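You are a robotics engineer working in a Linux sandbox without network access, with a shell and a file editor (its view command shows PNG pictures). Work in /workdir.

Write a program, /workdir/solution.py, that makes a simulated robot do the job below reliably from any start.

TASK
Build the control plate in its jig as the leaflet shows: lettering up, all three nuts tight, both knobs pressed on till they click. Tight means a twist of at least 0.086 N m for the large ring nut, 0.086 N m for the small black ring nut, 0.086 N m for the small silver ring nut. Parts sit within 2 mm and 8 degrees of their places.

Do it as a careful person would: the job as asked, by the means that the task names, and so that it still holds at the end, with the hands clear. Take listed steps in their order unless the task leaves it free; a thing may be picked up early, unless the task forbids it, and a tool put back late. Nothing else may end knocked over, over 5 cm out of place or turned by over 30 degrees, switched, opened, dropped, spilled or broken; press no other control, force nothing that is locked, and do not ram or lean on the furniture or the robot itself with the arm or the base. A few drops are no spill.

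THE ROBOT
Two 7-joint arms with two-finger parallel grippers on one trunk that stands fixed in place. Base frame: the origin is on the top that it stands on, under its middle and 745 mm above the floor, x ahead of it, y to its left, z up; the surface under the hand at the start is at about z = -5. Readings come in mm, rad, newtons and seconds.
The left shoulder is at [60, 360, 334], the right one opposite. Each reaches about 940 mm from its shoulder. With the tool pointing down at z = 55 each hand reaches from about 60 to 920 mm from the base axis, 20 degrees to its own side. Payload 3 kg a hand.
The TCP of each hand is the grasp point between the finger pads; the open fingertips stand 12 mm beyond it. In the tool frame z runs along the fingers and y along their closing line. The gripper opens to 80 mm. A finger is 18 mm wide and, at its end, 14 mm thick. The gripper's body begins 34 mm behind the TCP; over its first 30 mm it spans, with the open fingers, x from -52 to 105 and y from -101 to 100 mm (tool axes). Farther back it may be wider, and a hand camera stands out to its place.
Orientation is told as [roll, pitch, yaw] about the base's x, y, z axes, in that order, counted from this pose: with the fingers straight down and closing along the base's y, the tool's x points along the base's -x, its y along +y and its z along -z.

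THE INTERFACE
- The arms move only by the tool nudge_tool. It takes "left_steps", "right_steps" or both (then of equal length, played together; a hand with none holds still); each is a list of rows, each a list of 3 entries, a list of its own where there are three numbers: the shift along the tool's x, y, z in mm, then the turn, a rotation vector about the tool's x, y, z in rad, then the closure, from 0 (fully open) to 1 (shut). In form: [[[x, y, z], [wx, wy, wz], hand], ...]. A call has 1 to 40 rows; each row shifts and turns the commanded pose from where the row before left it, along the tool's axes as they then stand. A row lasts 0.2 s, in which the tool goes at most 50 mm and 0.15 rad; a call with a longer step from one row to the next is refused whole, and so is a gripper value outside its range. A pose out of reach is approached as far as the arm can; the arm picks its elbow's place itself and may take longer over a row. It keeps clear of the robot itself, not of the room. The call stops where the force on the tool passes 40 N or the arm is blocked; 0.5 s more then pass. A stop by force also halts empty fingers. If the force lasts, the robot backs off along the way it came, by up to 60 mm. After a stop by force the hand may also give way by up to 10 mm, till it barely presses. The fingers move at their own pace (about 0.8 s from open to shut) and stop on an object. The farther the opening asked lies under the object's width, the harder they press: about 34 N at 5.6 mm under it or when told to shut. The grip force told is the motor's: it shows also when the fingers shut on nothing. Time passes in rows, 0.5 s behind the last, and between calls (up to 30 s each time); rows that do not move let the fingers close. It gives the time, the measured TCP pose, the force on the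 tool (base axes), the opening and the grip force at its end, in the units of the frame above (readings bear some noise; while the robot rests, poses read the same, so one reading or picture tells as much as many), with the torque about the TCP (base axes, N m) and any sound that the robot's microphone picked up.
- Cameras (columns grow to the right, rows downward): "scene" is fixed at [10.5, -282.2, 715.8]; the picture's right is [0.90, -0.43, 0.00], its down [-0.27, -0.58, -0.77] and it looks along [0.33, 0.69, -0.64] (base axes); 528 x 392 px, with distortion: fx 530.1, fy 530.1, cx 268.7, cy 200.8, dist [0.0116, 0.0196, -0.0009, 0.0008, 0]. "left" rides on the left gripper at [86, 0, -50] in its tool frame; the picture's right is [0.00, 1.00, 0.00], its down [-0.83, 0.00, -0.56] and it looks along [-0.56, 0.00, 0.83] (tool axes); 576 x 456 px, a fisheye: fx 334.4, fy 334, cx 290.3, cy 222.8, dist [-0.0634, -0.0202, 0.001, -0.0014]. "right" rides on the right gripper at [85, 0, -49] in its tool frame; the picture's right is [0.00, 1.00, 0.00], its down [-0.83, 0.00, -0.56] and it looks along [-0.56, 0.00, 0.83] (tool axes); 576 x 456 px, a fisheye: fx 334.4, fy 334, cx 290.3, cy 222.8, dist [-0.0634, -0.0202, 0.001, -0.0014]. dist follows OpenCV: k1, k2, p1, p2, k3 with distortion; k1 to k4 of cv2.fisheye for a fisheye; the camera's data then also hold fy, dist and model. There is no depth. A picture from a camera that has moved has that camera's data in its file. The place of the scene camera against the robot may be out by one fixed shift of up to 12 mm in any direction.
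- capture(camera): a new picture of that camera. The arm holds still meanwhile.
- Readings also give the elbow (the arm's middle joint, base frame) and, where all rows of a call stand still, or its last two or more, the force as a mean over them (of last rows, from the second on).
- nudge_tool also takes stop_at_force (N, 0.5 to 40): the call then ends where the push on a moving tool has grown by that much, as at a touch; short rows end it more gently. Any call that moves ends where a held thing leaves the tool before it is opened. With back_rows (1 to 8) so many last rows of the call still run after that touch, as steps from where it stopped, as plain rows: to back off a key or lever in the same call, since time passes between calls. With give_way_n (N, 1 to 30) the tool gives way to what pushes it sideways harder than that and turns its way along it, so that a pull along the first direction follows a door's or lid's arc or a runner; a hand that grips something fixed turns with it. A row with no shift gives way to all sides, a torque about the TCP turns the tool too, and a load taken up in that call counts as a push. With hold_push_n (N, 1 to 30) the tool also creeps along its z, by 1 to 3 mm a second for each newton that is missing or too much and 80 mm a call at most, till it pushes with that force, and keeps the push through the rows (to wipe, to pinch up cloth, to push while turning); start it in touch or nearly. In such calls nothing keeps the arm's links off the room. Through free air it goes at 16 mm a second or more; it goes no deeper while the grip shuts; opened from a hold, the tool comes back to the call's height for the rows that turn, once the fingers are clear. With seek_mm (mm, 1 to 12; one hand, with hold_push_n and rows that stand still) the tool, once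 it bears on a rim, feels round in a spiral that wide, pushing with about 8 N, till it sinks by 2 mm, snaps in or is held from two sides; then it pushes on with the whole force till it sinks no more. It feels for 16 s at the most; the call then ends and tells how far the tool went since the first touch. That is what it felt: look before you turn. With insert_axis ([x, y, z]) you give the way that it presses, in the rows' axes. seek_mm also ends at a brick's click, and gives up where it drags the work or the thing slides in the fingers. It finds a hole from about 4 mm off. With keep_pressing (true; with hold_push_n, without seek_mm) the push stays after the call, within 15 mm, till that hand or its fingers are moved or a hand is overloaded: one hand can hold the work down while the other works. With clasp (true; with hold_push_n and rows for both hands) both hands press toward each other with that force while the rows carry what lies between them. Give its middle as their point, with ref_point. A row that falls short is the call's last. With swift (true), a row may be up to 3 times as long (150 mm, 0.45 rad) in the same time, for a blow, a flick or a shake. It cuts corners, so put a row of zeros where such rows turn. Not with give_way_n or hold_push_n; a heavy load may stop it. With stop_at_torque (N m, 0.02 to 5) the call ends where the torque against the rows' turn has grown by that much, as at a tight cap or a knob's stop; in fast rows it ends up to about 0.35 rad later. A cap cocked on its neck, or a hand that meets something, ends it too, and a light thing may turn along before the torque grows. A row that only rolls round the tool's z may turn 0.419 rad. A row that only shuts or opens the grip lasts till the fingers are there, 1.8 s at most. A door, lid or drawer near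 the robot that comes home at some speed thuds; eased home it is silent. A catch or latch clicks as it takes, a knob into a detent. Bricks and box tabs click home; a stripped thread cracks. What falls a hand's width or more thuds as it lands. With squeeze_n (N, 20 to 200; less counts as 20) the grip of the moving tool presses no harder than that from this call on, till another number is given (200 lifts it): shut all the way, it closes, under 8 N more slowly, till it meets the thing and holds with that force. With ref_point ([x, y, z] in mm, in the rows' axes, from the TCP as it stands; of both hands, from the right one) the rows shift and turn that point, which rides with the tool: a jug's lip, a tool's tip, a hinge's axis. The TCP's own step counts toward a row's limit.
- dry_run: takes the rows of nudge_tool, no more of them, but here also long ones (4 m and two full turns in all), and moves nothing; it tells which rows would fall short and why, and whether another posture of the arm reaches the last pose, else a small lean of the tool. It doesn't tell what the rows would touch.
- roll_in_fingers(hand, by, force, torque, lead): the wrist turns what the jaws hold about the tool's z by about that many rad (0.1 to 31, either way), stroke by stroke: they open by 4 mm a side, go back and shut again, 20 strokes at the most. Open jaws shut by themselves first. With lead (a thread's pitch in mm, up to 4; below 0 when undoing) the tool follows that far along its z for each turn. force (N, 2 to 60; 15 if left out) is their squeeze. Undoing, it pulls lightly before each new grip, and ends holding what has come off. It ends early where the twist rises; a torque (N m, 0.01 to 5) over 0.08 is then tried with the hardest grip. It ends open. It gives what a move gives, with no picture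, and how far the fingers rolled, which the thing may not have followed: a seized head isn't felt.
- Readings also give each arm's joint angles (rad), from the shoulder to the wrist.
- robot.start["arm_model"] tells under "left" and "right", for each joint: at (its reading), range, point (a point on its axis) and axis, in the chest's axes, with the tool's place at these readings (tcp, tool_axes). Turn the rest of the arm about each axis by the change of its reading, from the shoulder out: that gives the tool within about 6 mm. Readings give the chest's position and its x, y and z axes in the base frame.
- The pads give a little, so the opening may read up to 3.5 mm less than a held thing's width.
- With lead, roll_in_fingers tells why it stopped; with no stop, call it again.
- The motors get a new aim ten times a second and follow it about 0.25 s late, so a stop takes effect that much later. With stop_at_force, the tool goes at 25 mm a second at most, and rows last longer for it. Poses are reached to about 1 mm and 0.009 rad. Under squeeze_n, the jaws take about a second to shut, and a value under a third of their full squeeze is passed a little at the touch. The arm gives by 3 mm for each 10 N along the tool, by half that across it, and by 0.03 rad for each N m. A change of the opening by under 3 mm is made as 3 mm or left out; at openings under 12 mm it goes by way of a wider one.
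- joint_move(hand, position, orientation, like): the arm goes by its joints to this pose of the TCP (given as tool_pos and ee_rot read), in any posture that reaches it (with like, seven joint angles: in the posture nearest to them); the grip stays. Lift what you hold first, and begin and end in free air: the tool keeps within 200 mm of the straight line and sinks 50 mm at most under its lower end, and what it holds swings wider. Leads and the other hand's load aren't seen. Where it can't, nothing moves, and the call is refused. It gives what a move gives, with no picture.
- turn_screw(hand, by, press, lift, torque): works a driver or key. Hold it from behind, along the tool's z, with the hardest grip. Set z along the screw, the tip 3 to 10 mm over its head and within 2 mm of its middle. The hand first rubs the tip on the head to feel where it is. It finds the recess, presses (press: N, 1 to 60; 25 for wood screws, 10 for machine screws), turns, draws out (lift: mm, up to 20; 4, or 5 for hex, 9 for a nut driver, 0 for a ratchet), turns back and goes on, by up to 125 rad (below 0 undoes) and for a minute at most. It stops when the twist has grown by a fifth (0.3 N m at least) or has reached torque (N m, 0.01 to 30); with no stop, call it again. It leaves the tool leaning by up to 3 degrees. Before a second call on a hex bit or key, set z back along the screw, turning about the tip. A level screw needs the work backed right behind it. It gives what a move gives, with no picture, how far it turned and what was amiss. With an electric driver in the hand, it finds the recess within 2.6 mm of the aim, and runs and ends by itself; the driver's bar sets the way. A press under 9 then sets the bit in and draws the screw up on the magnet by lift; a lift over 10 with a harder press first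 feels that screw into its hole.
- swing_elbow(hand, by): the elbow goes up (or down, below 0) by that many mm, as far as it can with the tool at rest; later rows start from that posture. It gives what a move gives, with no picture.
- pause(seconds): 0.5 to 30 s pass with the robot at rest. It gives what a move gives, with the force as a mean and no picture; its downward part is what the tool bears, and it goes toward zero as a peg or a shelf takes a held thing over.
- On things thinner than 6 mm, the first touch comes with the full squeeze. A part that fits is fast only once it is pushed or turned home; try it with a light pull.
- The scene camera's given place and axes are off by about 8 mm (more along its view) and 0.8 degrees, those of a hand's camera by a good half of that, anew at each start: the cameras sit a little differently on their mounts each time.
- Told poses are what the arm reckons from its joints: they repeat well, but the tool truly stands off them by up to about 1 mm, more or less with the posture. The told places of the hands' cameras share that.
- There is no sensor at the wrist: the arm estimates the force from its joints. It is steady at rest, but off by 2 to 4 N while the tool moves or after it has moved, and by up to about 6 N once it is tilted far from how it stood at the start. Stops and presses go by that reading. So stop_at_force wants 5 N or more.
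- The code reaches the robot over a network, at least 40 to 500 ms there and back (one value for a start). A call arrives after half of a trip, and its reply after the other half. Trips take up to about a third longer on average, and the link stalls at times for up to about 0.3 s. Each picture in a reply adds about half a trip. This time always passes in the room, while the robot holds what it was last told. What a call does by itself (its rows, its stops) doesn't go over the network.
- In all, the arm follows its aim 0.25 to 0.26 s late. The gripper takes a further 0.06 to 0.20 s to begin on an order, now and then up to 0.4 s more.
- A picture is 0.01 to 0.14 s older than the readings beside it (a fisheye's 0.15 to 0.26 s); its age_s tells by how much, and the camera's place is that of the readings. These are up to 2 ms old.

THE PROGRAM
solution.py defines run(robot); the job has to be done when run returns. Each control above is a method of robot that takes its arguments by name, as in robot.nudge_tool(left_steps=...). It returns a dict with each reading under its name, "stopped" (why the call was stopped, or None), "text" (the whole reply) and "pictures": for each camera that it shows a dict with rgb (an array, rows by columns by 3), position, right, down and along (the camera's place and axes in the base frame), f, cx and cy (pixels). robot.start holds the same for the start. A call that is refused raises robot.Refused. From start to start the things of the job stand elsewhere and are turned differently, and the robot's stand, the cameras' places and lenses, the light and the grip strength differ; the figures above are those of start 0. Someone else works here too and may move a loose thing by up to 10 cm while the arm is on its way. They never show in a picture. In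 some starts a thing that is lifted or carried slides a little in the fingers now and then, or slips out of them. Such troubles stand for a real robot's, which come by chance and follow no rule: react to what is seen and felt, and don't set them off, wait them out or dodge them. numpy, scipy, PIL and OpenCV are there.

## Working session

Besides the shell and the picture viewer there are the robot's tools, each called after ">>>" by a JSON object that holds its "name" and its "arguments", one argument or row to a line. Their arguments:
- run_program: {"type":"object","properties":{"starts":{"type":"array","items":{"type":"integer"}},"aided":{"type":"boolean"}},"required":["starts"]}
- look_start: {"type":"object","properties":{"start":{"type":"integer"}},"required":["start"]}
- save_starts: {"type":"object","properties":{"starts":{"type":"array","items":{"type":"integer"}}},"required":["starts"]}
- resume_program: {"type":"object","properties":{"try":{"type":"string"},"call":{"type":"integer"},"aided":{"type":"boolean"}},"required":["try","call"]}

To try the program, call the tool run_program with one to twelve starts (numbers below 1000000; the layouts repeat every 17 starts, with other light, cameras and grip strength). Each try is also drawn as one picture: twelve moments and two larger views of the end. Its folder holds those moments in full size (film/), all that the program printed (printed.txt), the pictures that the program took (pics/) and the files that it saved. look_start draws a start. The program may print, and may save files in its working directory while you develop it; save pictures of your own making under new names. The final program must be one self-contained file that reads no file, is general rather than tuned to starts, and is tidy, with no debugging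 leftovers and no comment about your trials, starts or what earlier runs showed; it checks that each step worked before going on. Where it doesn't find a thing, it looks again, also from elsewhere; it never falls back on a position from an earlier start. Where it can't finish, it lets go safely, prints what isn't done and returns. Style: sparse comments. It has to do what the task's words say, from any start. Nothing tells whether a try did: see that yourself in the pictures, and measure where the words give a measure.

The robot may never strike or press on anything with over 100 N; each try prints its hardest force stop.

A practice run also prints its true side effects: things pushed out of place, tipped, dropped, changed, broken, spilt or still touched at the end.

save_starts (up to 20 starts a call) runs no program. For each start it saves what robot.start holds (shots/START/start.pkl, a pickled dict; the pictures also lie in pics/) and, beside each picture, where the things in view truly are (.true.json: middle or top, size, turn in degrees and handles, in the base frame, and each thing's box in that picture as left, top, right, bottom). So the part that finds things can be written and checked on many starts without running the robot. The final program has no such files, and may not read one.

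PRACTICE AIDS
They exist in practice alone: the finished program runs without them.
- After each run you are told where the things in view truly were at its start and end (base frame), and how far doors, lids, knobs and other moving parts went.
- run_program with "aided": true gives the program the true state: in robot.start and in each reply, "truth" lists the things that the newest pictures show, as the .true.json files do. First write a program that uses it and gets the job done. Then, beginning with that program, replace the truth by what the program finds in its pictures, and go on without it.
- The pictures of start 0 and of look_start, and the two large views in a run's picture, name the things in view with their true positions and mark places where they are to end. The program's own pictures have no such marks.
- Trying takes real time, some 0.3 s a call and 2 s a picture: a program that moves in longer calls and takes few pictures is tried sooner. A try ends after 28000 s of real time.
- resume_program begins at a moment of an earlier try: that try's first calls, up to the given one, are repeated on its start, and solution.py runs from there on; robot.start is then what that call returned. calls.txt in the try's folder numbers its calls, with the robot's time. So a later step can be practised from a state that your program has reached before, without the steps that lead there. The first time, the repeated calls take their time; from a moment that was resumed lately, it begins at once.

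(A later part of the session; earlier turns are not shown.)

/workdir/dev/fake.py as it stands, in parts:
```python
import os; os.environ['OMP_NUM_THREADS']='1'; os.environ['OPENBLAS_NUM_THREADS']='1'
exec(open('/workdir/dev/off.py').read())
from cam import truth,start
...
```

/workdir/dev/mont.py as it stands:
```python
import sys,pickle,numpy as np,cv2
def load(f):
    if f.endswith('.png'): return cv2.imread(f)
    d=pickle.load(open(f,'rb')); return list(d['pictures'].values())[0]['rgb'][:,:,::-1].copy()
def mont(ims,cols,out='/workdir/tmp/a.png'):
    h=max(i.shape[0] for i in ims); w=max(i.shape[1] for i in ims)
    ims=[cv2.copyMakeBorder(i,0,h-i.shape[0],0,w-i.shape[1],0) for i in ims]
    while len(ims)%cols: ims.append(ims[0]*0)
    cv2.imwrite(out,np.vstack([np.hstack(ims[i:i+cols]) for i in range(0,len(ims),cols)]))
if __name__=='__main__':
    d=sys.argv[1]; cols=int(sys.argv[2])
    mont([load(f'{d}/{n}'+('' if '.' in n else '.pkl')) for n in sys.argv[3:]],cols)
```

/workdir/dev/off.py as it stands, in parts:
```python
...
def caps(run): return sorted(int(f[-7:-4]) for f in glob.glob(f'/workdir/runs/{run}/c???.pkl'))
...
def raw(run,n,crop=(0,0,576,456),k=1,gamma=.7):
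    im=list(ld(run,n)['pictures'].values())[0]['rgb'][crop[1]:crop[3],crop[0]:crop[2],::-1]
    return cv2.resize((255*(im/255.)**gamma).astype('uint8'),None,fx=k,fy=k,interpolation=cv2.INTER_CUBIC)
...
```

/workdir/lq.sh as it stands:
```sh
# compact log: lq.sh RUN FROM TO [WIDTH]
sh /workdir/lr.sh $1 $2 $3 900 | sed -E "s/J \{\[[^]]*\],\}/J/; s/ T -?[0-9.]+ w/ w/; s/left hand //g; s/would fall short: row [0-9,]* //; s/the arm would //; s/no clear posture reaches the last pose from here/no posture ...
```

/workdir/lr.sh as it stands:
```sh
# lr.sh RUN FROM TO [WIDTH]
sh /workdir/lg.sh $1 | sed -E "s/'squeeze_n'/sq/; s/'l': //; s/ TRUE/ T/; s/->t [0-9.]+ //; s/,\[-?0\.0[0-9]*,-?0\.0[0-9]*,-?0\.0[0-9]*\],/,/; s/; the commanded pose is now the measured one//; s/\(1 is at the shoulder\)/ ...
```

```bash
cd /workdir; sh lq.sh 032_start39 394 541 220 | grep -avE "^[0-9]+ J.*q \[[^]]*\] *$" | cut -c1-200 | grep -aE "##|TOUCH|stopped|dry|sq: 25|REFUSED"; echo; sh lq.sh 032_start42 198 222 220 | grep -aE "##|TOUCH|seek"
```

```text
398 N {sf: 7,(20,[0.5,0.1,23.5],0.39)} p [274.1,522.4,27.2] [0.002,-0.345,1.663] F [-0.1,-0.3,1.5] w 49.0 0.3 q [0.72,0.6,-0.7,2.76,2.25,0.04,-0.49] TOUCH 20
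400 N {sq: 25,(2,[0,0,0],[0,0,0],1.0)} p [274.5,522.2,27.2] [0.003,-0.345,1.663] F [-1.0,0.0,1.1] w 35.6 23.7 q [0.72,0.6,-0.69,2.75,2.25,0.04,-0.49]
411 N {sf: 12,(13,[29.1,14.7,-40.3],1.0)} p [299.1,425.8,77.2] [0.0,-0.348,1.683] F [-0.2,0.4,0.6] w 14.4 0.1 q [0.52,0.29,-0.26,2.72,2.37,-0.36,-0.44] stopped in row 4 (left hand): the held thing lef
412 N {sq: 25,(2,[0,0,0],[0,0,0],1.0)} p [298.9,425.8,77.0] [0.0,-0.348,1.683] F [-0.4,0.3,0.6] w 0.0 0.4 q [0.52,0.3,-0.26,2.72,2.37,-0.36,-0.44]
   ## PRINT Trying again: a part slipped in the fingers.
   ## resolve [425,429] 0.74 [291.6 494.4  17.3] tilt 3
   ## seen plate c425 0.69 [291.6 494.4  17.3] yaw -84.3 tilt 3.2
   ## PLAN plate cost 1.0 w 35.8 dare 0 [-44.   0.   7.] (287 538 27 y96 l-3) (333 584 19 y7 l0) False [-190.   70.    0.] tilt 0
   ## seen plate c436 0.87 [291.1 493.9  16.1] yaw -84.1 tilt 3.1
440 N {sf: 7,(20,[0.3,0.1,23.5],0.39)} p [287.6,537.5,25.6] [-0.01,-0.05,1.676] F [-0.2,-0.8,2.1] w 48.6 0.1 q [0.94,0.73,-1.08,2.84,1.73,0.59,-0.09] TOUCH 20
442 N {sq: 25,(2,[0,0,0],[0,0,0],1.0)} p [287.5,537.5,25.6] [-0.011,-0.053,1.667] F [0.5,0.1,2.0] w 35.6 24.3 q [0.94,0.73,-1.08,2.84,1.73,0.59,-0.1]
   ## in hand plate [-0.1,0.0,0.0,0.0,-0.0,-0.5] [(0.87),(0.41),(0.55),(0.35)]
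461 N {sf: 6,(14,[-0.0,-0.0,15.8],1.0)} p [333.1,583.9,24.1] [0.005,0.0,0.115] F [0.7,0.5,0.2] w 35.6 24.0 q [0.67,0.71,-1.02,2.67,1.49,0.59,-1.58] TOUCH 6
   ## in hand plate [0.4,0.1,0.3,-0.0,-4.3,-0.0] [(0.9),(0.47),(0.29),(0.25)]
468 N {sf: 6,(14,[1.1,0.0,15.8],1.0)} p [333.1,583.6,22.9] [0.007,-0.075,0.12] F [1.3,-0.1,0.2] w 35.6 23.2 q [0.64,0.69,-1.0,2.68,1.63,0.56,-1.71] TOUCH 7
   ## put plate [0.1,0.3,3.7,-0.2,-0.1,0.1]
   ## seen plate c472 0.66 [290.5 578.1  15.1] yaw -172.6 tilt 0.2
   ## PLAN plate cost 14.2 w 35.8 dare 0 [-60.  -0.   8.] (350 586 23 y7 l20) (235 442 55 y97 l20) True [ 0.  0. 35.] tilt 0
   ## seen plate c479 0.73 [289.6 578.4  14.2] yaw -172.5 tilt 0.2
482 N {sq: 25,(2,[0,0,0],[0,0,0],1.0)} p [349.9,586.2,21.7] [0.004,0.354,0.132] F [-0.2,-0.5,2.5] w 35.3 23.6 q [0.25,0.5,-0.73,2.57,0.39,0.57,-0.71]
499 N {sq: 25,(2,[0,0,0],[0,0,0],1.0)} p [239.8,458.5,106.8] [0.005,0.351,1.374] F [0.7,-1.3,0.3] w 35.3 23.9 q [1.44,1.28,-1.64,3.03,1.39,1.63,-0.21]
   ## PRINT Trying again: the arm finds no way to [235. 442.  90.].
   ## resolve [536,539] 0.88 [290.3 579.5  15.8] tilt 12
   ## seen plate c536 0.83 [290.3 579.5  15.8] yaw -170.6 tilt 11.8
   ## PRINT Trying again: the hand cannot get at the plate.
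   ## PRINT Stopped: the hand cannot get at the plate. Not fitted: plate,large nut,black nut,silver nut,black knob,cream knob.
   ## PRINT real 1079 s

198 N {sf: 6,(35,[2.6,0.0,41.1],1.0)} p [275.5,319.9,50.9] [0.002,-0.063,1.628] F [-0.8,-1.4,1.3] w 35.7 22.0 q [-0.07,0.25,0.61,2.84,2.14,-0.23,0.0] TOUCH 26
   ## in hand plate [-1.6,-0.0,0.5,0.0,15.0,-0.0] [(0.79),(0.79),(0.78),(0.79)]
   ## jig [0.2,-0.5,0.8,0.0,0.0,0.1] 0.81
205 N {sf: 6,(35,[-8.3,0.1,40.5],1.0)} p [275.9,320.9,48.3] [-0.004,0.194,1.625] F [0.3,-1.6,1.9] w 35.7 22.1 q [-0.82,0.33,1.01,2.81,2.43,-0.14,-0.65] TOUCH 29
   ## put plate [0.5,0.5,1.9,0.2,0.3,-0.1]
   ## jig [-0.1,-0.4,0.2,0.0,0.0,0.1] 0.86
   ## over_seat plate score 0.50 proud 6.4
   ## NOTSEEN plate c209 0.0 [273.1 365.   44.9] yaw -86.4 tilt 4.2
   ## PRINT Trying again: the plate did not stay where it was put.
   ## jig [-0.0,-0.7,0.3,-0.0,-0.0,0.0] 0.93
   ## over_seat plate score 0.70 proud 8.3
   ## NOTSEEN plate c221 0.0 [273.  365.2  46.9] yaw -87.0 tilt 4.6
```

```bash
cd /workdir && python3 - <<'E'
exec(open('dev/off.py').read())
ims=[]
for r,c in (('032_start39',[n for n in caps('032_start39') if n>=394][:9]),('032_start42',[n for n in caps('032_start42') if 195<n<215][:3])):
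  for n in c:
    im=raw(r,n,k=.68); cv2.putText(im,r[-2:]+' '+str(n),(3,14),0,.5,(0,255,255)); ims.append(im)
mont(ims,4)
E
```

```text
(no output)
```

View /workdir/tmp/a.png

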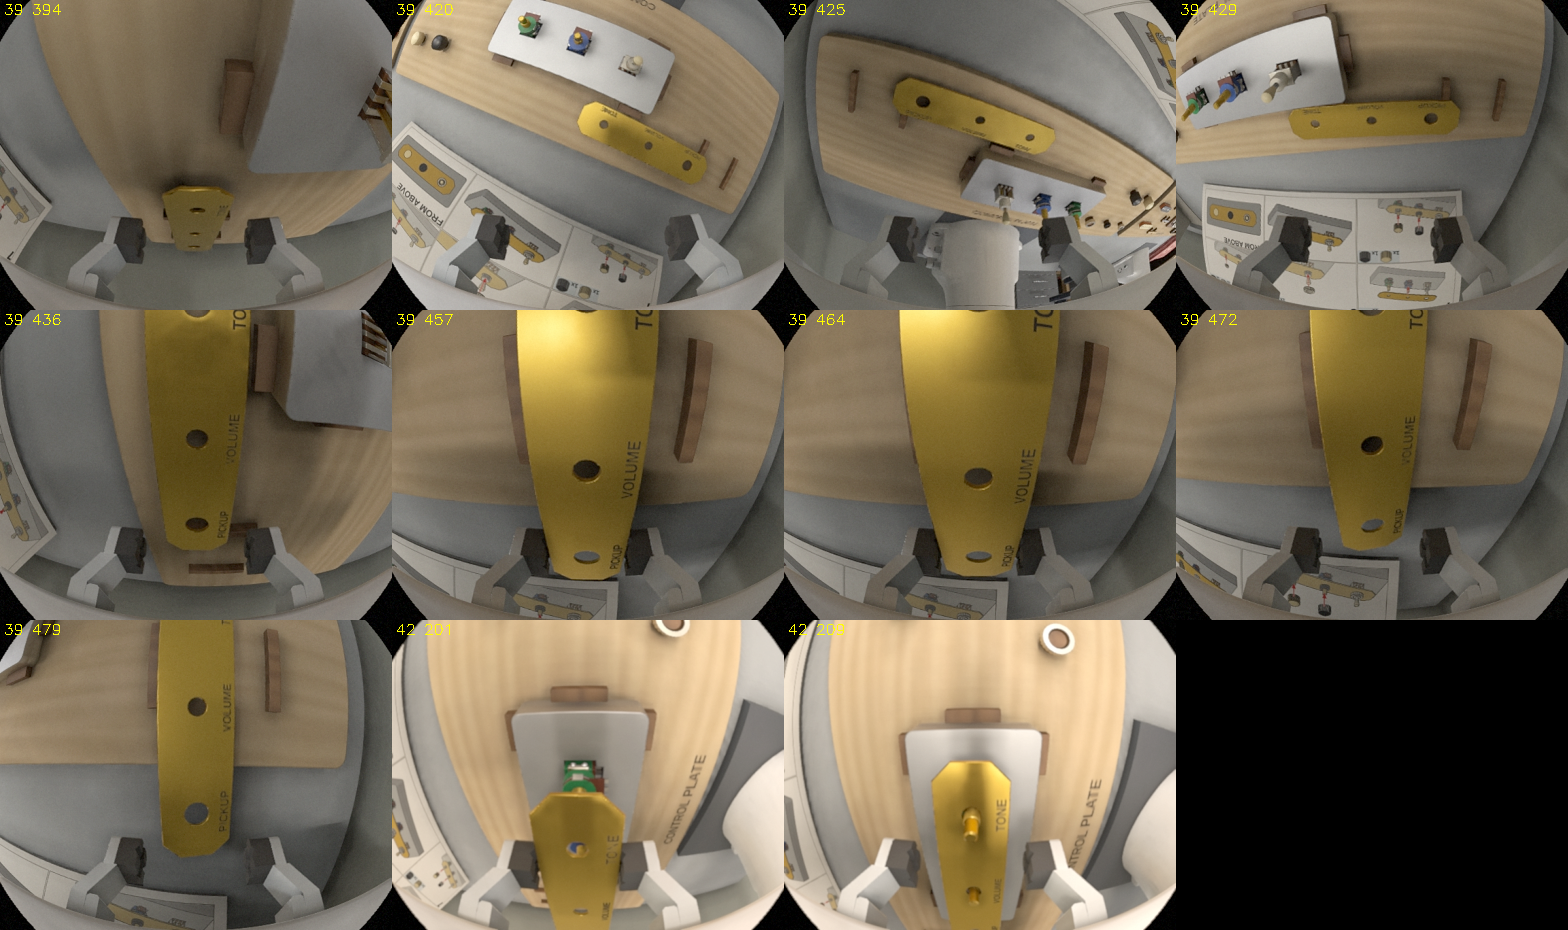

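```bash
cd /workdir && wc -l src/*.py && cat src/p1.py src/p2.py
```

```text
  335 src/p1.py
  210 src/p2.py
  176 src/p3.py
  205 src/p4.py
  206 src/p5.py
  181 src/p6.py
  416 src/p7.py
 1729 total
"""Builds the control plate in its jig with the left arm and its hand camera. Units: mm, rad, N."""
from collections import namedtuple
from contextlib import suppress
from copy import copy
from functools import lru_cache
from itertools import chain, islice, product, takewhile
from operator import itemgetter

import cv2
import numpy as np
from scipy import ndimage
from scipy.sparse.csgraph import dijkstra
from scipy.spatial.transform import Rotation

PI = np.pi
norm = np.linalg.norm
first, second = itemgetter(0), itemgetter(1)


class Trouble(Exception):
    """A step did not work."""


class Lost(Trouble):
    """A step did not work, and trying again will not help."""


class OutOfReach(Trouble):
    """The arm cannot make a planned move."""


# ---------------------------------------------------------------- geometry

def rot(vector):
    return Rotation.from_rotvec(vector).as_matrix()


def rotvec(R):
    return Rotation.from_matrix(R).as_rotvec()


def rz(a):
    c, s, o = np.cos(a), np.sin(a), np.zeros(np.shape(a))
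    return np.stack([c, -s, o, s, c, o, o, o, o + 1], -1).reshape(o.shape + (3, 3))


def ry(a):
    c, s, o = np.cos(a), np.sin(a), np.zeros(np.shape(a))
    return np.stack([c, o, s, o, o + 1, o, -s, o, c], -1).reshape(o.shape + (3, 3))


def wrap(a, period=2 * PI):
    return (a + period / 2) % period - period / 2


def unit(v):
    return v / (norm(v, axis=-1, keepdims=True) + 1e-12)


def grid(*axes):
    return np.stack(np.meshgrid(*axes, indexing="ij"), -1).reshape(-1, len(axes)).astype(float)


def downward(yaw, lean=0.0):
    """Tool axes with the fingers down; a lean above 0 raises the camera's side."""
    return rz(yaw) @ ry(lean) @ np.diag([-1.0, 1.0, -1.0])


class Pose:
    def __init__(self, p=(0, 0, 0), R=None):
        self.p = np.array(p, float)
        self.R = np.eye(3) if R is None else R

    def __call__(self, points):
        return np.asarray(points, float) @ self.R.T + self.p

    def __matmul__(self, other):
        return Pose(self(other.p), self.R @ other.R)

    @property
    def inv(self):
        return Pose(-self.p @ self.R, self.R.T)

    @property
    def yaw(self):
        return np.arctan2(self.R[1, 0], self.R[0, 0])

    @property
    def tilt(self):
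        return np.arccos(np.clip(self.R[2, 2], -1, 1))

    def moved(self, shift, turn=(0, 0, 0)):
        return Pose(self.p + shift, rot(turn) @ self.R)

    def toward(self, other, share):
        return self.moved(share * (other.p - self.p), share * rotvec(other.R @ self.R.T))

    def apart(self, other):
        return max(norm(other.p - self.p), 80 * norm(rotvec(other.R @ self.R.T)))

    def raised(self, height):
        return self.moved([0, 0, height])


# ---------------------------------------------------------------- the arm's shape and postures

SHOULDER = np.array([60.0, 360.0, 334.0])
UPPER_ARM, FOREARM, WRIST = np.array([[82.5, 0, 316], [-82.5, 0, 384], [-88, 0, 207]])
LIMITS = np.array([[-2.862, -1.727, -2.862, 0.105, -2.862, -0.575, -3.647],
                   [2.862, 1.727, 2.862, 3.036, 2.862, 3.124, 2.076]])
WEIGHTS = np.array([1, 4, 1, 4, 4, 4, 4])
# Balls that cover the links: link, centre in the link's frame, radius.
BALLS = np.array([
    [0, 0, 0, -290, 70], [0, -60, 0, -284, 90], [0, 0, 0, -240, 69], [0, 0, 0, -195, 69],
    [1, 0, 65, 0, 64], [1, 0, 50, -50, 58], [1, 0, 15, -110, 57], [1, 0, 0, -170, 57],
    [2, 0, -65, 0, 64], [2, 0, 0, 0, 60], [2, 0, -50, 50, 58], [2, 0, -15, 110, 57], [2, 0, 0, 170, 57],
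    [3, -82, 0, -90, 58], [3, 0, -60, 0, 66], [4, 0, 60, 0, 66], [4, -82, 0, 90, 58],
    [5, 0, 0, -220, 58], [5, 0, -50, -170, 48], [5, 0, -75, -85, 60], [5, 0, -76, 0, 63],
    [6, 0, 0, 0, 54], [6, -88, 0, -42, 52], [6, -88, 0, 15, 48],
    [7, 0, 0, -130, 47], [7, 0, 58, -125, 32], [7, -34, 0, -56, 22], [7, 55, 0, -75, 15],
    [7, 94, -10, -64, 12], [7, 94, 10, -64, 12], *[[7, 0, y, z, 31] for y in (-72, -36, 0, 36, 72) for z in (-60, -90)]], float)
LINK, RADII = BALLS[:, 0].astype(int), BALLS[:, 4]
# Straight moves may come a little nearer to the robot itself than joint moves.
JOINT_SPARE, NUDGE_SPARE, ROOM_SPARE = 1.0, -4.0, 8.0


def link_frames(q):
    """Axes and origins of the base and the seven links, for each row of joint angles."""
    R = [np.tile(np.eye(3), (len(q), 1, 1))]
    for i in range(7):
        R.append(R[-1] @ (ry(q[:, i]) if i % 2 else rz(-q[:, i])))
    shoulder = np.tile(SHOULDER, (len(q), 1))
    elbow = shoulder + R[3] @ UPPER_ARM
    wrist = elbow + R[4] @ FOREARM
    tcp = wrist + R[6] @ WRIST
    return np.stack(R, 1), np.stack([shoulder] * 3 + [elbow] * 2 + [wrist] * 2 + [tcp], 1)


def tool_at(q):
    R, P = link_frames(q[None])
    return Pose(P[0, 7], R[0, 7])


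def postures(pose):
    """All joint angles that reach a tool pose, evenly sampled."""
    q7 = np.linspace(*LIMITS[:, 6], 700)
    R6 = pose.R @ rz(q7)
    v = SHOULDER - pose.p + R6 @ WRIST
    a, b = norm(UPPER_ARM), norm(FOREARM)
    found = []
    with np.errstate(invalid="ignore"):
        q4 = np.arccos(((v ** 2).sum(1) - a * a - b * b) / (2 * a * b)) + np.arccos(UPPER_ARM @ FOREARM / a / b)
        v4 = -ry(-q4) @ UPPER_ARM - FOREARM
        v6 = np.einsum("nij,ni->nj", R6, v)
        for side in (1, -1):
            q6 = wrap(side * np.arccos(v4[:, 2] / np.hypot(v6[:, 0], v6[:, 2])) - np.arctan2(v6[:, 0], v6[:, 2]))
            v5 = np.einsum("nij,nj->ni", ry(q6), v6)
            q5 = wrap(np.arctan2(v5[:, 1], v5[:, 0]) - np.arctan2(v4[:, 1], v4[:, 0]))
            R3 = R6 @ (ry(q4) @ rz(-q5) @ ry(q6)).transpose(0, 2, 1)
            for s in (1, -1):
                found.append(np.stack([-np.arctan2(s * R3[:, 1, 2], s * R3[:, 0, 2]), s * np.arccos(R3[:, 2, 2]),
                                       -np.arctan2(s * R3[:, 2, 1], -s * R3[:, 2, 0]), q4, q5, q6, q7], 1))
    q = np.vstack(found)
    q = q[((q > LIMITS[0]) & (q < LIMITS[1])).all(1)]
    run = np.cumsum(np.sqrt(np.diff(q, axis=0, prepend=q[:1]) ** 2 @ WEIGHTS))
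    return q[np.unique(run // 0.2, return_index=True)[1]]


def ball_centres(q):
    R, P = link_frames(q)
    return P[:, LINK] + np.einsum("nkij,kj->nki", R[:, LINK], BALLS[:, 1:4])


def self_gaps(q):
    """Room to spare beyond the distance that the robot keeps from itself, at the forearm and at the hand."""
    c, near, far = ball_centres(q), LINK <= 2, LINK >= 5
    gaps = (norm(c[:, near, None] - c[:, None, far], axis=-1) - RADII[near, None] - RADII[far]).min(1)
    return gaps[:, LINK[far] < 7].min(1) - 20, gaps[:, LINK[far] == 7].min(1) - 42


def self_clearance(q):
    return np.minimum(*self_gaps(q))


def jacobian(R, P):
    axes = np.stack([R[:, i + 1, :, 1] if i % 2 else -R[:, i + 1, :, 2] for i in range(7)], 1)
    return np.concatenate([np.cross(axes, P[:, 7:] - P[:, [0, 0, 0, 3, 5, 5, 7]]) / 300, axes], 2)


def drift(q, start, goal):
    """The postures that the arm takes by itself on a straight move, and whether they get there."""
    count = 2 + int(start.apart(goal) / 10)
    path = [q]
    for share in np.r_[1:count + 1, count, count] / count:
        pose, (R, P), step = start.toward(goal, share), link_frames(path[-1]), 0
        error = np.c_[(pose.p - P[:, 7]) / 300, rotvec(pose.R @ R[:, 7].transpose(0, 2, 1))]
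        J = jacobian(R, P)
        for _ in range(2):
            step = (J @ np.linalg.solve(J.transpose(0, 2, 1) @ J + 1e-4 * np.eye(6), error[..., None]))[..., 0]
            J = J * ((path[-1] + step > LIMITS[0]) & (path[-1] + step < LIMITS[1]))[..., None]
        path.append(np.clip(path[-1] + step, *LIMITS))
    return path, norm(error, axis=1) < 0.003


def hops(a, b):
    """The costs of the small changes of posture from each of a to each of b; infinite for large ones."""
    gap = (a[:, None] - b) ** 2 @ WEIGHTS
    return np.where(gap < 0.6, 2.5 * gap + 0.4, np.inf)


def swings(q):
    return hops(q, q) + np.where(self_clearance(q) < JOINT_SPARE, np.inf, 0)


def hand_points(opening):
    """Points on the fingers and a little outside the gripper's body and its fittings, in the tool frame."""
    profile = [(0, 12), (7, 12), (14, 12), (0, 3), (15, 3), (0, -6), (16, -6), (8, -16), (22, -16), (27, -26)]
    fingers = [(x, s * (opening / 2 + y), z) for x in (-9, 0, 9) for s in (-1, 1) for y, z in profile]
    span = np.linspace(-104, 104, 15)
    return np.vstack([fingers, grid([-22, 0, 22], span, [-31]), grid([-34, 34], span, [-62, -95]),
                      grid([-55, -38], [-18, 0, 18], [-34, -54, -74]), grid([72, 90, 107], [-15, 0, 15], [-37, -64])])


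class Room:
    """Boxes that the arm keeps clear of. The hand travels above ceiling; daring is taken off the arm's margins."""

    def __init__(self):
        self.boxes, self.ceiling, self.daring = {}, 270.0, 0
        self.add("mast", Pose([0, 0, 0], ry(-0.18)), [-30, -35, 0], [30, 35, 1000])
        self.add("mast foot", Pose(), [-70, -60, -20], [70, 60, 110])

    def add(self, name, pose, low, high):
        low, high = np.array(low, float), np.array(high, float)
        self.boxes[name] = (pose((low + high) / 2), pose.R, (high - low) / 2)

    def place(self, part, pose):
        corners = part.shape.corners
        for piece, points in (("body", corners[corners[:, 2] < 25]), ("stem", corners[corners[:, 2] >= 25])):
            self.boxes.pop((part.name, piece), None)
            if pose is not None and len(points):
                self.add((part.name, piece), pose, points.min(0) * [1, 1, 0], points.max(0))

    def distance(self, points, far=50.0):
        """How far each point is from the nearest box, up to far."""
        least, flat = np.full(points.shape[:-1], far), points.reshape(-1, 3)
        low, high = flat.min(0) - far, flat.max(0) + far
        centres, axes, halves = map(np.array, zip(*self.boxes.values()))
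        reach = (np.abs(axes) * halves[:, None]).sum(2)
        for i in np.flatnonzero(((centres + reach > low) & (centres - reach < high)).all(1)):
            d = np.abs((points - centres[i]) @ axes[i]) - halves[i]
            least = np.minimum(least, norm(np.maximum(d, 0), axis=-1) + np.minimum(d.max(-1), 0))
        return least

    def clear(self, points, poses, margin):
        """Whether points of the tool stay clear on the straight way through the poses."""
        places = [pose(points) for pose in poses]
        swept = [np.linspace(a, b, 2 + int(norm(b[0] - a[0]) / 9))[1:] for a, b in zip(places, places[1:])]
        return all(self.distance(p, margin + 1.0).min() >= margin for p in places[:1] + swept)

    def arm_clearance(self, q):
        links = (LINK >= 3) & (RADII > 31)
        return (self.distance(ball_centres(q)[:, links], 120.0) - RADII[links]).min(1)

    def strain(self, q, spare):
        """How awkward each posture is: near joint limits, itself, the room or a singularity."""
        def lack(value, enough):
            return np.maximum(0, 1 - value / enough) ** 2
        slack = np.minimum(q - LIMITS[0], LIMITS[1] - q)
        R, P = link_frames(q)
        elbow, dexterity = P[:, 3] - SHOULDER, np.linalg.svd(jacobian(R, P), compute_uv=False)[:, -1]
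        (forearm, hand), free = self_gaps(q), self.arm_clearance(q)
        barred = (forearm < spare) | (np.minimum(hand - spare, free - ROOM_SPARE) < -self.daring)
        return (2 * lack(slack, np.array([.5, .4, .5, .25, .5, .4, .6])).sum(1) + 4 * lack(slack, 0.06).sum(1)
                + 4 * lack(hand, 40) + lack(hand, 4) + 3 * lack(forearm, 38) + lack(forearm, 4) + 6 * lack(free, 45)
                + 3 * lack(dexterity, 0.3) + (elbow[:, 1] / 300) ** 2 + ((326 - elbow[:, 2]) / 300) ** 2
                + np.where(barred, np.inf, 0))

    def effort(self, pose, spare=NUDGE_SPARE):
        q = postures(pose)
        return self.strain(q, spare).min() if len(q) else np.inf

    @lru_cache(300)
    def outlook(self, *poses):
        """The clear postures for the first pose, and what it costs to go on from each through the later poses."""
        q = postures(poses[0])
        cost = self.strain(q, NUDGE_SPARE) if len(q) else np.zeros(0)
        q, cost = q[cost < np.inf], cost[cost < np.inf]
        return q, cost + self.onward(q, *poses)

    def onward(self, q, here, *poses):
        if not poses or not len(q):
            return np.zeros(len(q))
        if here.apart(poses[0]) > 35:
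            poses = here.toward(poses[0], 1 / (1 + here.apart(poses[0]) // 35)), *poses
        later, cost = self.outlook(*poses)
        if np.isinf(cost).all():
            return np.full(len(q), np.inf)
        cost = (dijkstra(swings(later)) + cost).min(1)
        path, arrived = drift(q, here, poses[0])
        return (hops(path[-1], later) + cost).min(1) + 5 * (~arrived | np.isinf(self.strain(path[-1], NUDGE_SPARE)))

    def ways_out(self, pose, points):
        """Ways of two straight legs from a pose up to where a joint move may begin or end."""
        rise = max(0, self.ceiling + 24 - pose(points)[:, 2].min())
        margin = min(0, self.distance(pose(points)).min() - 0.1)
        outward = unit((pose.p - SHOULDER) * [1, 1, 0])
        for shift in (0, 15, 30, -25, 50, -50, 80, 110):
            gate = pose.raised(rise).moved(shift * outward)
            if self.clear(points, [gate], 13) and self.effort(gate, 5) < np.inf:
                for knee in (pose.raised(rise * share) for share in (1, 0.5, 0.2, 0.05)):
                    if self.clear(points, [pose, knee, gate], margin) and self.effort(knee) < np.inf:
                        yield knee, gate

    def ways_in(self, points, *poses):
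        """The ways down to the first pose on which some posture leads on through all of them."""
        return ((knee, gate) for knee, gate in self.ways_out(poses[0], points)
                if self.outlook(gate, knee, *poses)[1].min(initial=np.inf) < np.inf)

    def low_ways(self, start, end, points):
        """Ways between two poses in short legs that stay just above the work, each with a cost for its detour."""
        swing = rotvec(end.R @ start.R.T)
        outward = unit(((start.p + end.p) / 2 - SHOULDER) * [1, 1, 0])
        turns = [swing] + [swing - 2 * PI * unit(swing)] * bool(abs(swing[2]) > 1.2 and abs(unit(swing)[2]) > 0.99)
        for bow, (early, late), turn in product((0, 40, -40, 90), ((0, 1), (0.45, 1), (0.3, 0.7)), turns):
            t = np.linspace(0, 1, 101)
            p = start.p + np.outer(t, end.p - start.p) * [1, 1, 0] + np.outer(np.sin(PI * t), bow * outward)
            share = np.clip((t - early) / (late - early), 0, 1)
            run = np.r_[0, np.cumsum(np.hypot(norm(np.diff(p, axis=0), axis=1) / 50, np.diff(share) * norm(turn) / 0.5))]
            stops = np.searchsorted(run, np.linspace(0, run[-1], 2 + int(run[-1])))
            poses = [Pose(p[i], rot(turn * share[i]) @ start.R) for i in stops]
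            rises = [next((rise for rise in range(0, 120, 7) if self.clear(points, [a.raised(rise), b.raised(rise)], 9)), None)
                     for a, b in zip(poses, poses[1:])]
            if None not in rises:
                rises = np.maximum.accumulate(rises + [end.p[2] - start.p[2]])
                yield abs(bow) / 60 + early + 0.3 * norm(turn), [pose.raised(rise) for pose, rise in zip(poses, rises)]


# ---------------------------------------------------------------- moving

NOTHING = np.zeros((0, 3))


def rows_between(start, goal, closure, step, turn=0.13):
    w = rotvec(start.R.T @ goal.R)
    n = int(np.clip(np.ceil(max(norm(goal.p - start.p) / step, norm(w) / turn)), 1, 40))
    return [[((goal.p - start.p) / n @ start.R @ rot(w * i / n)).tolist(), (w / n).tolist(), closure]
            for i in range(n)]


def told_pose(reply, hand):
    return Pose(reply[hand + "_tool_pos"], Rotation.from_euler("xyz", reply[hand + "_ee_rot"]).as_matrix() @ downward(0))


def trail(before, node):
    """The nodes on a shortest way, without the first."""
    return trail(before, before[node]) + [node] if before[node] >= 0 else []


class Arm:
    def __init__(self, robot, room):
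        self.robot, self.room = robot, room
        self.closure = float(np.clip(1 - robot.start["left_opening"] / 80, 0, 1))
        self.load, self.taken_at = NOTHING, None
        self.sounds = ""
        self.note(robot.start)

    def note(self, reply, goal=None):
        """Takes over the readings. Rows add to the commanded pose, so that is tracked as the aim."""
        slipped = len(self.load) and abs(reply["left_opening"] - self.opening) > 1.8
        self.pose = told_pose(reply, "left")
        self.q = np.array(reply["left_joint angles"])
        self.opening = reply["left_opening"]
        self.sounds += str(reply.get("heard") or "")
        self.aim = self.pose
        if goal is not None and not reply["stopped"] and norm(goal.p - self.pose.p) < 2:
            self.aim = goal.toward(self.pose, 0.4)
        if slipped:
            raise Trouble("a part slipped in the fingers")
        return reply["stopped"] or ""

    @property
    def points(self):
        return np.vstack([hand_points(self.opening), self.load])

    def nudge(self, rows, goal=None, **options):
        return self.note(self.robot.nudge_tool(left_steps=rows, **options), goal)

    def still(self, count=1):
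        return [[[0, 0, 0], [0, 0, 0], self.closure]] * count

    def jaws(self, opening, squeeze=200):
        self.closure = float(1 - opening / 80)
        self.nudge(self.still(2), self.aim, squeeze_n=squeeze)

    def joint_move(self, q, splits=3):
        goal = tool_at(q)
        try:
            reply = self.robot.joint_move(hand="left", position=goal.p.tolist(), like=q.tolist(),
                                          orientation=Rotation.from_matrix(goal.R @ downward(0)).as_euler("xyz").tolist())
        except self.robot.Refused:
            # With a load the robot refuses ways that tilt the tool much, but takes them in halves.
            return splits > 0 and self.joint_move((self.q + q) / 2, splits - 1) and self.joint_move(q, splits - 1)
        stopped = self.note(reply, goal)
        if stopped and "robot's body" not in stopped:
            raise Trouble("the arm was stopped")
        return not stopped

    def margins(self, q):
        """For each posture, the room to spare at the robot itself, round the arm, round the hand and under it."""
        R, P = link_frames(q)
        points = self.points @ R[:, 7].transpose(0, 2, 1) + P[:, 7:]
        return np.stack([self_clearance(q), self.room.arm_clearance(q), self.room.distance(points, 30.0).min(1),
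                         points[..., 2].min(1) - self.room.ceiling], 1)

    def prospect(self, poses):
        """The cost of going from here through the poses, and the postures to swing the elbow through first."""
        q, cost = self.room.outlook(self.aim, *poses)
        now = np.minimum(self.room.strain(self.q[None], NUDGE_SPARE), 20) + self.room.onward(self.q[None], self.aim, *poses)
        q, cost = np.vstack([self.q, q]), np.r_[now, cost]
        swing, before = dijkstra(swings(q), indices=0, return_predecessors=True)
        return (swing + cost).min(), q[trail(before, (swing + cost).argmin())]

    def swivel(self, poses):
        """Swings the elbow, with the tool at rest, to suit the way ahead."""
        for q in self.prospect(poses)[1]:
            if not self.joint_move(q, 0):
                break

    def suits(self, goal):
        """Whether the postures that the arm takes by itself get it straight to a pose."""
        path, arrived = drift(self.q[None], self.aim, goal)
        spare = np.c_[self_gaps(np.vstack(path))[0] - NUDGE_SPARE, self.room.arm_clearance(np.vstack(path)) - 4]
        return (arrived[0] and (spare >= np.minimum(0, spare[0]) - 2).all() and "fall short" not in
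                self.robot.dry_run(left_steps=rows_between(self.aim, goal, self.closure, 12))["text"])

    def straight(self, poses, step, force):
        """Goes to the first pose, by halves where the elbow has to be swung on the way; tells whether it touched."""
        goal = poses[0]
        if not self.suits(goal):
            self.swivel(poses)
            if not self.suits(goal):
                if self.aim.apart(goal) < 7:
                    raise OutOfReach("a straight move is out of reach")
                return self.straight([self.aim.toward(goal, 0.5), *poses], step, force) or self.straight(poses, step, force)
        stopped = self.nudge(rows_between(self.aim, goal, self.closure, step), goal, stop_at_force=force)
        if "blocked" in stopped or (not stopped and self.pose.apart(goal) > 3.2):
            raise OutOfReach("a straight move fell short")
        return bool(stopped)

    def line(self, goal, tolerance=1.5, guard=12):
        """Goes straight through free air."""
        if self.aim.apart(goal) > tolerance and self.straight([goal], 4, guard):
            raise Trouble("a straight move was stopped")

    def feel(self, goal, force=7):
        """Creeps toward a pose; tells whether something was touched."""
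        return self.straight([goal], 1.2, force)

    def follow(self, way, later=()):
        self.swivel([*way, *later])
        for i, pose in enumerate(way, 1):
            if self.aim.apart(pose) > 1.5:
                self.line(pose)
                self.swivel([*way[i:], *later])

    def route(self, goal, rng, direct):
        """Joint waypoints to a posture, in short, clear legs; empty if there are none."""
        ends = np.array([self.q, goal])
        need = np.minimum(self.margins(ends).min(0) - [1, 2, 1, 1], [6, 20, 18, 16])
        vias = self.q + rng.uniform(-0.2, 1.2, (500, 1)).clip(0, 1) * (goal - self.q)
        vias += rng.normal(size=vias.shape) * rng.uniform(0.05, 0.6, (500, 1)) * [1, .6, 1, .6, 1, .6, 1]
        lifts = [drift(end[None], tool_at(end), tool_at(end).raised(up))[0][-1] for end in ends for up in (30, 70)]
        vias = np.clip(np.vstack([vias, *lifts]), LIMITS[0] + 0.03, LIMITS[1] - 0.03)
        q = np.vstack([ends, vias[(self.margins(vias) >= need + 3).all(1)]])
        legs = norm(q[:, None] - q, axis=-1) ** 1.5 + 1
        legs[0, 1] = 1 if direct else np.inf

        def steps(a, b, size):
            return np.linspace(q[a], q[b], 2 + int(np.abs(q[a] - q[b]).max() / size))[1:]

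        @lru_cache(None)
        def clear(a, b):
            return all((self.margins(steps(a, b, size)) >= need).all() for size in (0.25, 0.04))

        for _ in range(150):
            way = [0] + trail(dijkstra(legs, indices=0, return_predecessors=True)[1], 1)
            barred = next((leg for leg in zip(way, way[1:]) if not clear(*leg)), None)
            if barred is None:
                return [stop for leg in zip(way, way[1:]) for stop in steps(*leg, 1.2)]
            legs[barred] = np.inf
        return []

    def travel(self, *poses):
        """Goes round all obstacles to the first pose, in a posture that suits the later ones too."""
        rng, tried = np.random.default_rng(0), []
        options, cost = self.room.outlook(*poses)
        cost = cost / len(poses) + 0.07 * ((options - self.q) ** 2).sum(1)
        cost[self_clearance(options) < JOINT_SPARE] = np.inf
        for q in options[np.argsort(cost)[:np.isfinite(cost).sum()]]:
            if any(np.abs(q - other).max() < 0.3 for other in tried) or len(tried) > 4:
                continue
            tried.append(q)
            for direct in (True, False):
                route = self.route(q, rng, direct)
                if not route:
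                    break
                if all(self.joint_move(via) for via in route):
                    return True
        return False

    def leave(self):
        """Rises to the height of travel, as far as the arm can."""
        if (self.margins(self.q[None]) < [JOINT_SPARE, -np.inf, 13, 14]).any():
            up = [self.aim.raised(max(0, self.room.ceiling + 24 - self.aim(self.points)[:, 2].min()))]
            ways = islice(self.room.ways_out(self.aim, self.points), 12)
            with suppress(OutOfReach):
                self.follow(next((way for way in ways if self.prospect(way)[0] < np.inf), up))

    def visit(self, pose, *later, opening=None):
        """Comes down to a pose from above the work, in a posture that suits the later poses too."""
        self.leave()
        opening = self.opening if opening is None else opening
        if opening < self.opening - 3:
            self.jaws(opening)
        for knee, gate in islice(self.room.ways_in(np.vstack([hand_points(opening), self.load]), pose, *later), 0, 9, 4):
            if self.travel(gate, knee, pose, *later):
                if opening > self.opening + 3:
                    self.jaws(opening)
                return self.follow([knee, pose], later)
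        raise OutOfReach("the arm finds no way to %s" % pose.p.round())

    def low_way(self, start, later, points):
        """The low way from a pose to the later ones that suits the arm best; empty if there is none."""
        def cost(poses):
            return self.prospect(poses)[0] if start is self.aim else self.room.outlook(*poses)[1].min(initial=np.inf)
        options = ((detour + cost(way + later) / 8, way) for detour, way in self.room.low_ways(start, later[0], points))
        return min(islice((o for o in options if o[0] < np.inf), 5), key=first, default=(0, []))[1]

    def bring(self, pose, *later):
        """Goes low and slowly; goes over the top where that cannot be done."""
        way = self.low_way(self.aim, [pose, *later], self.points)
        with suppress(OutOfReach):
            if way:
                return self.follow(way + [pose], later)
        return self.visit(pose, *later)
```

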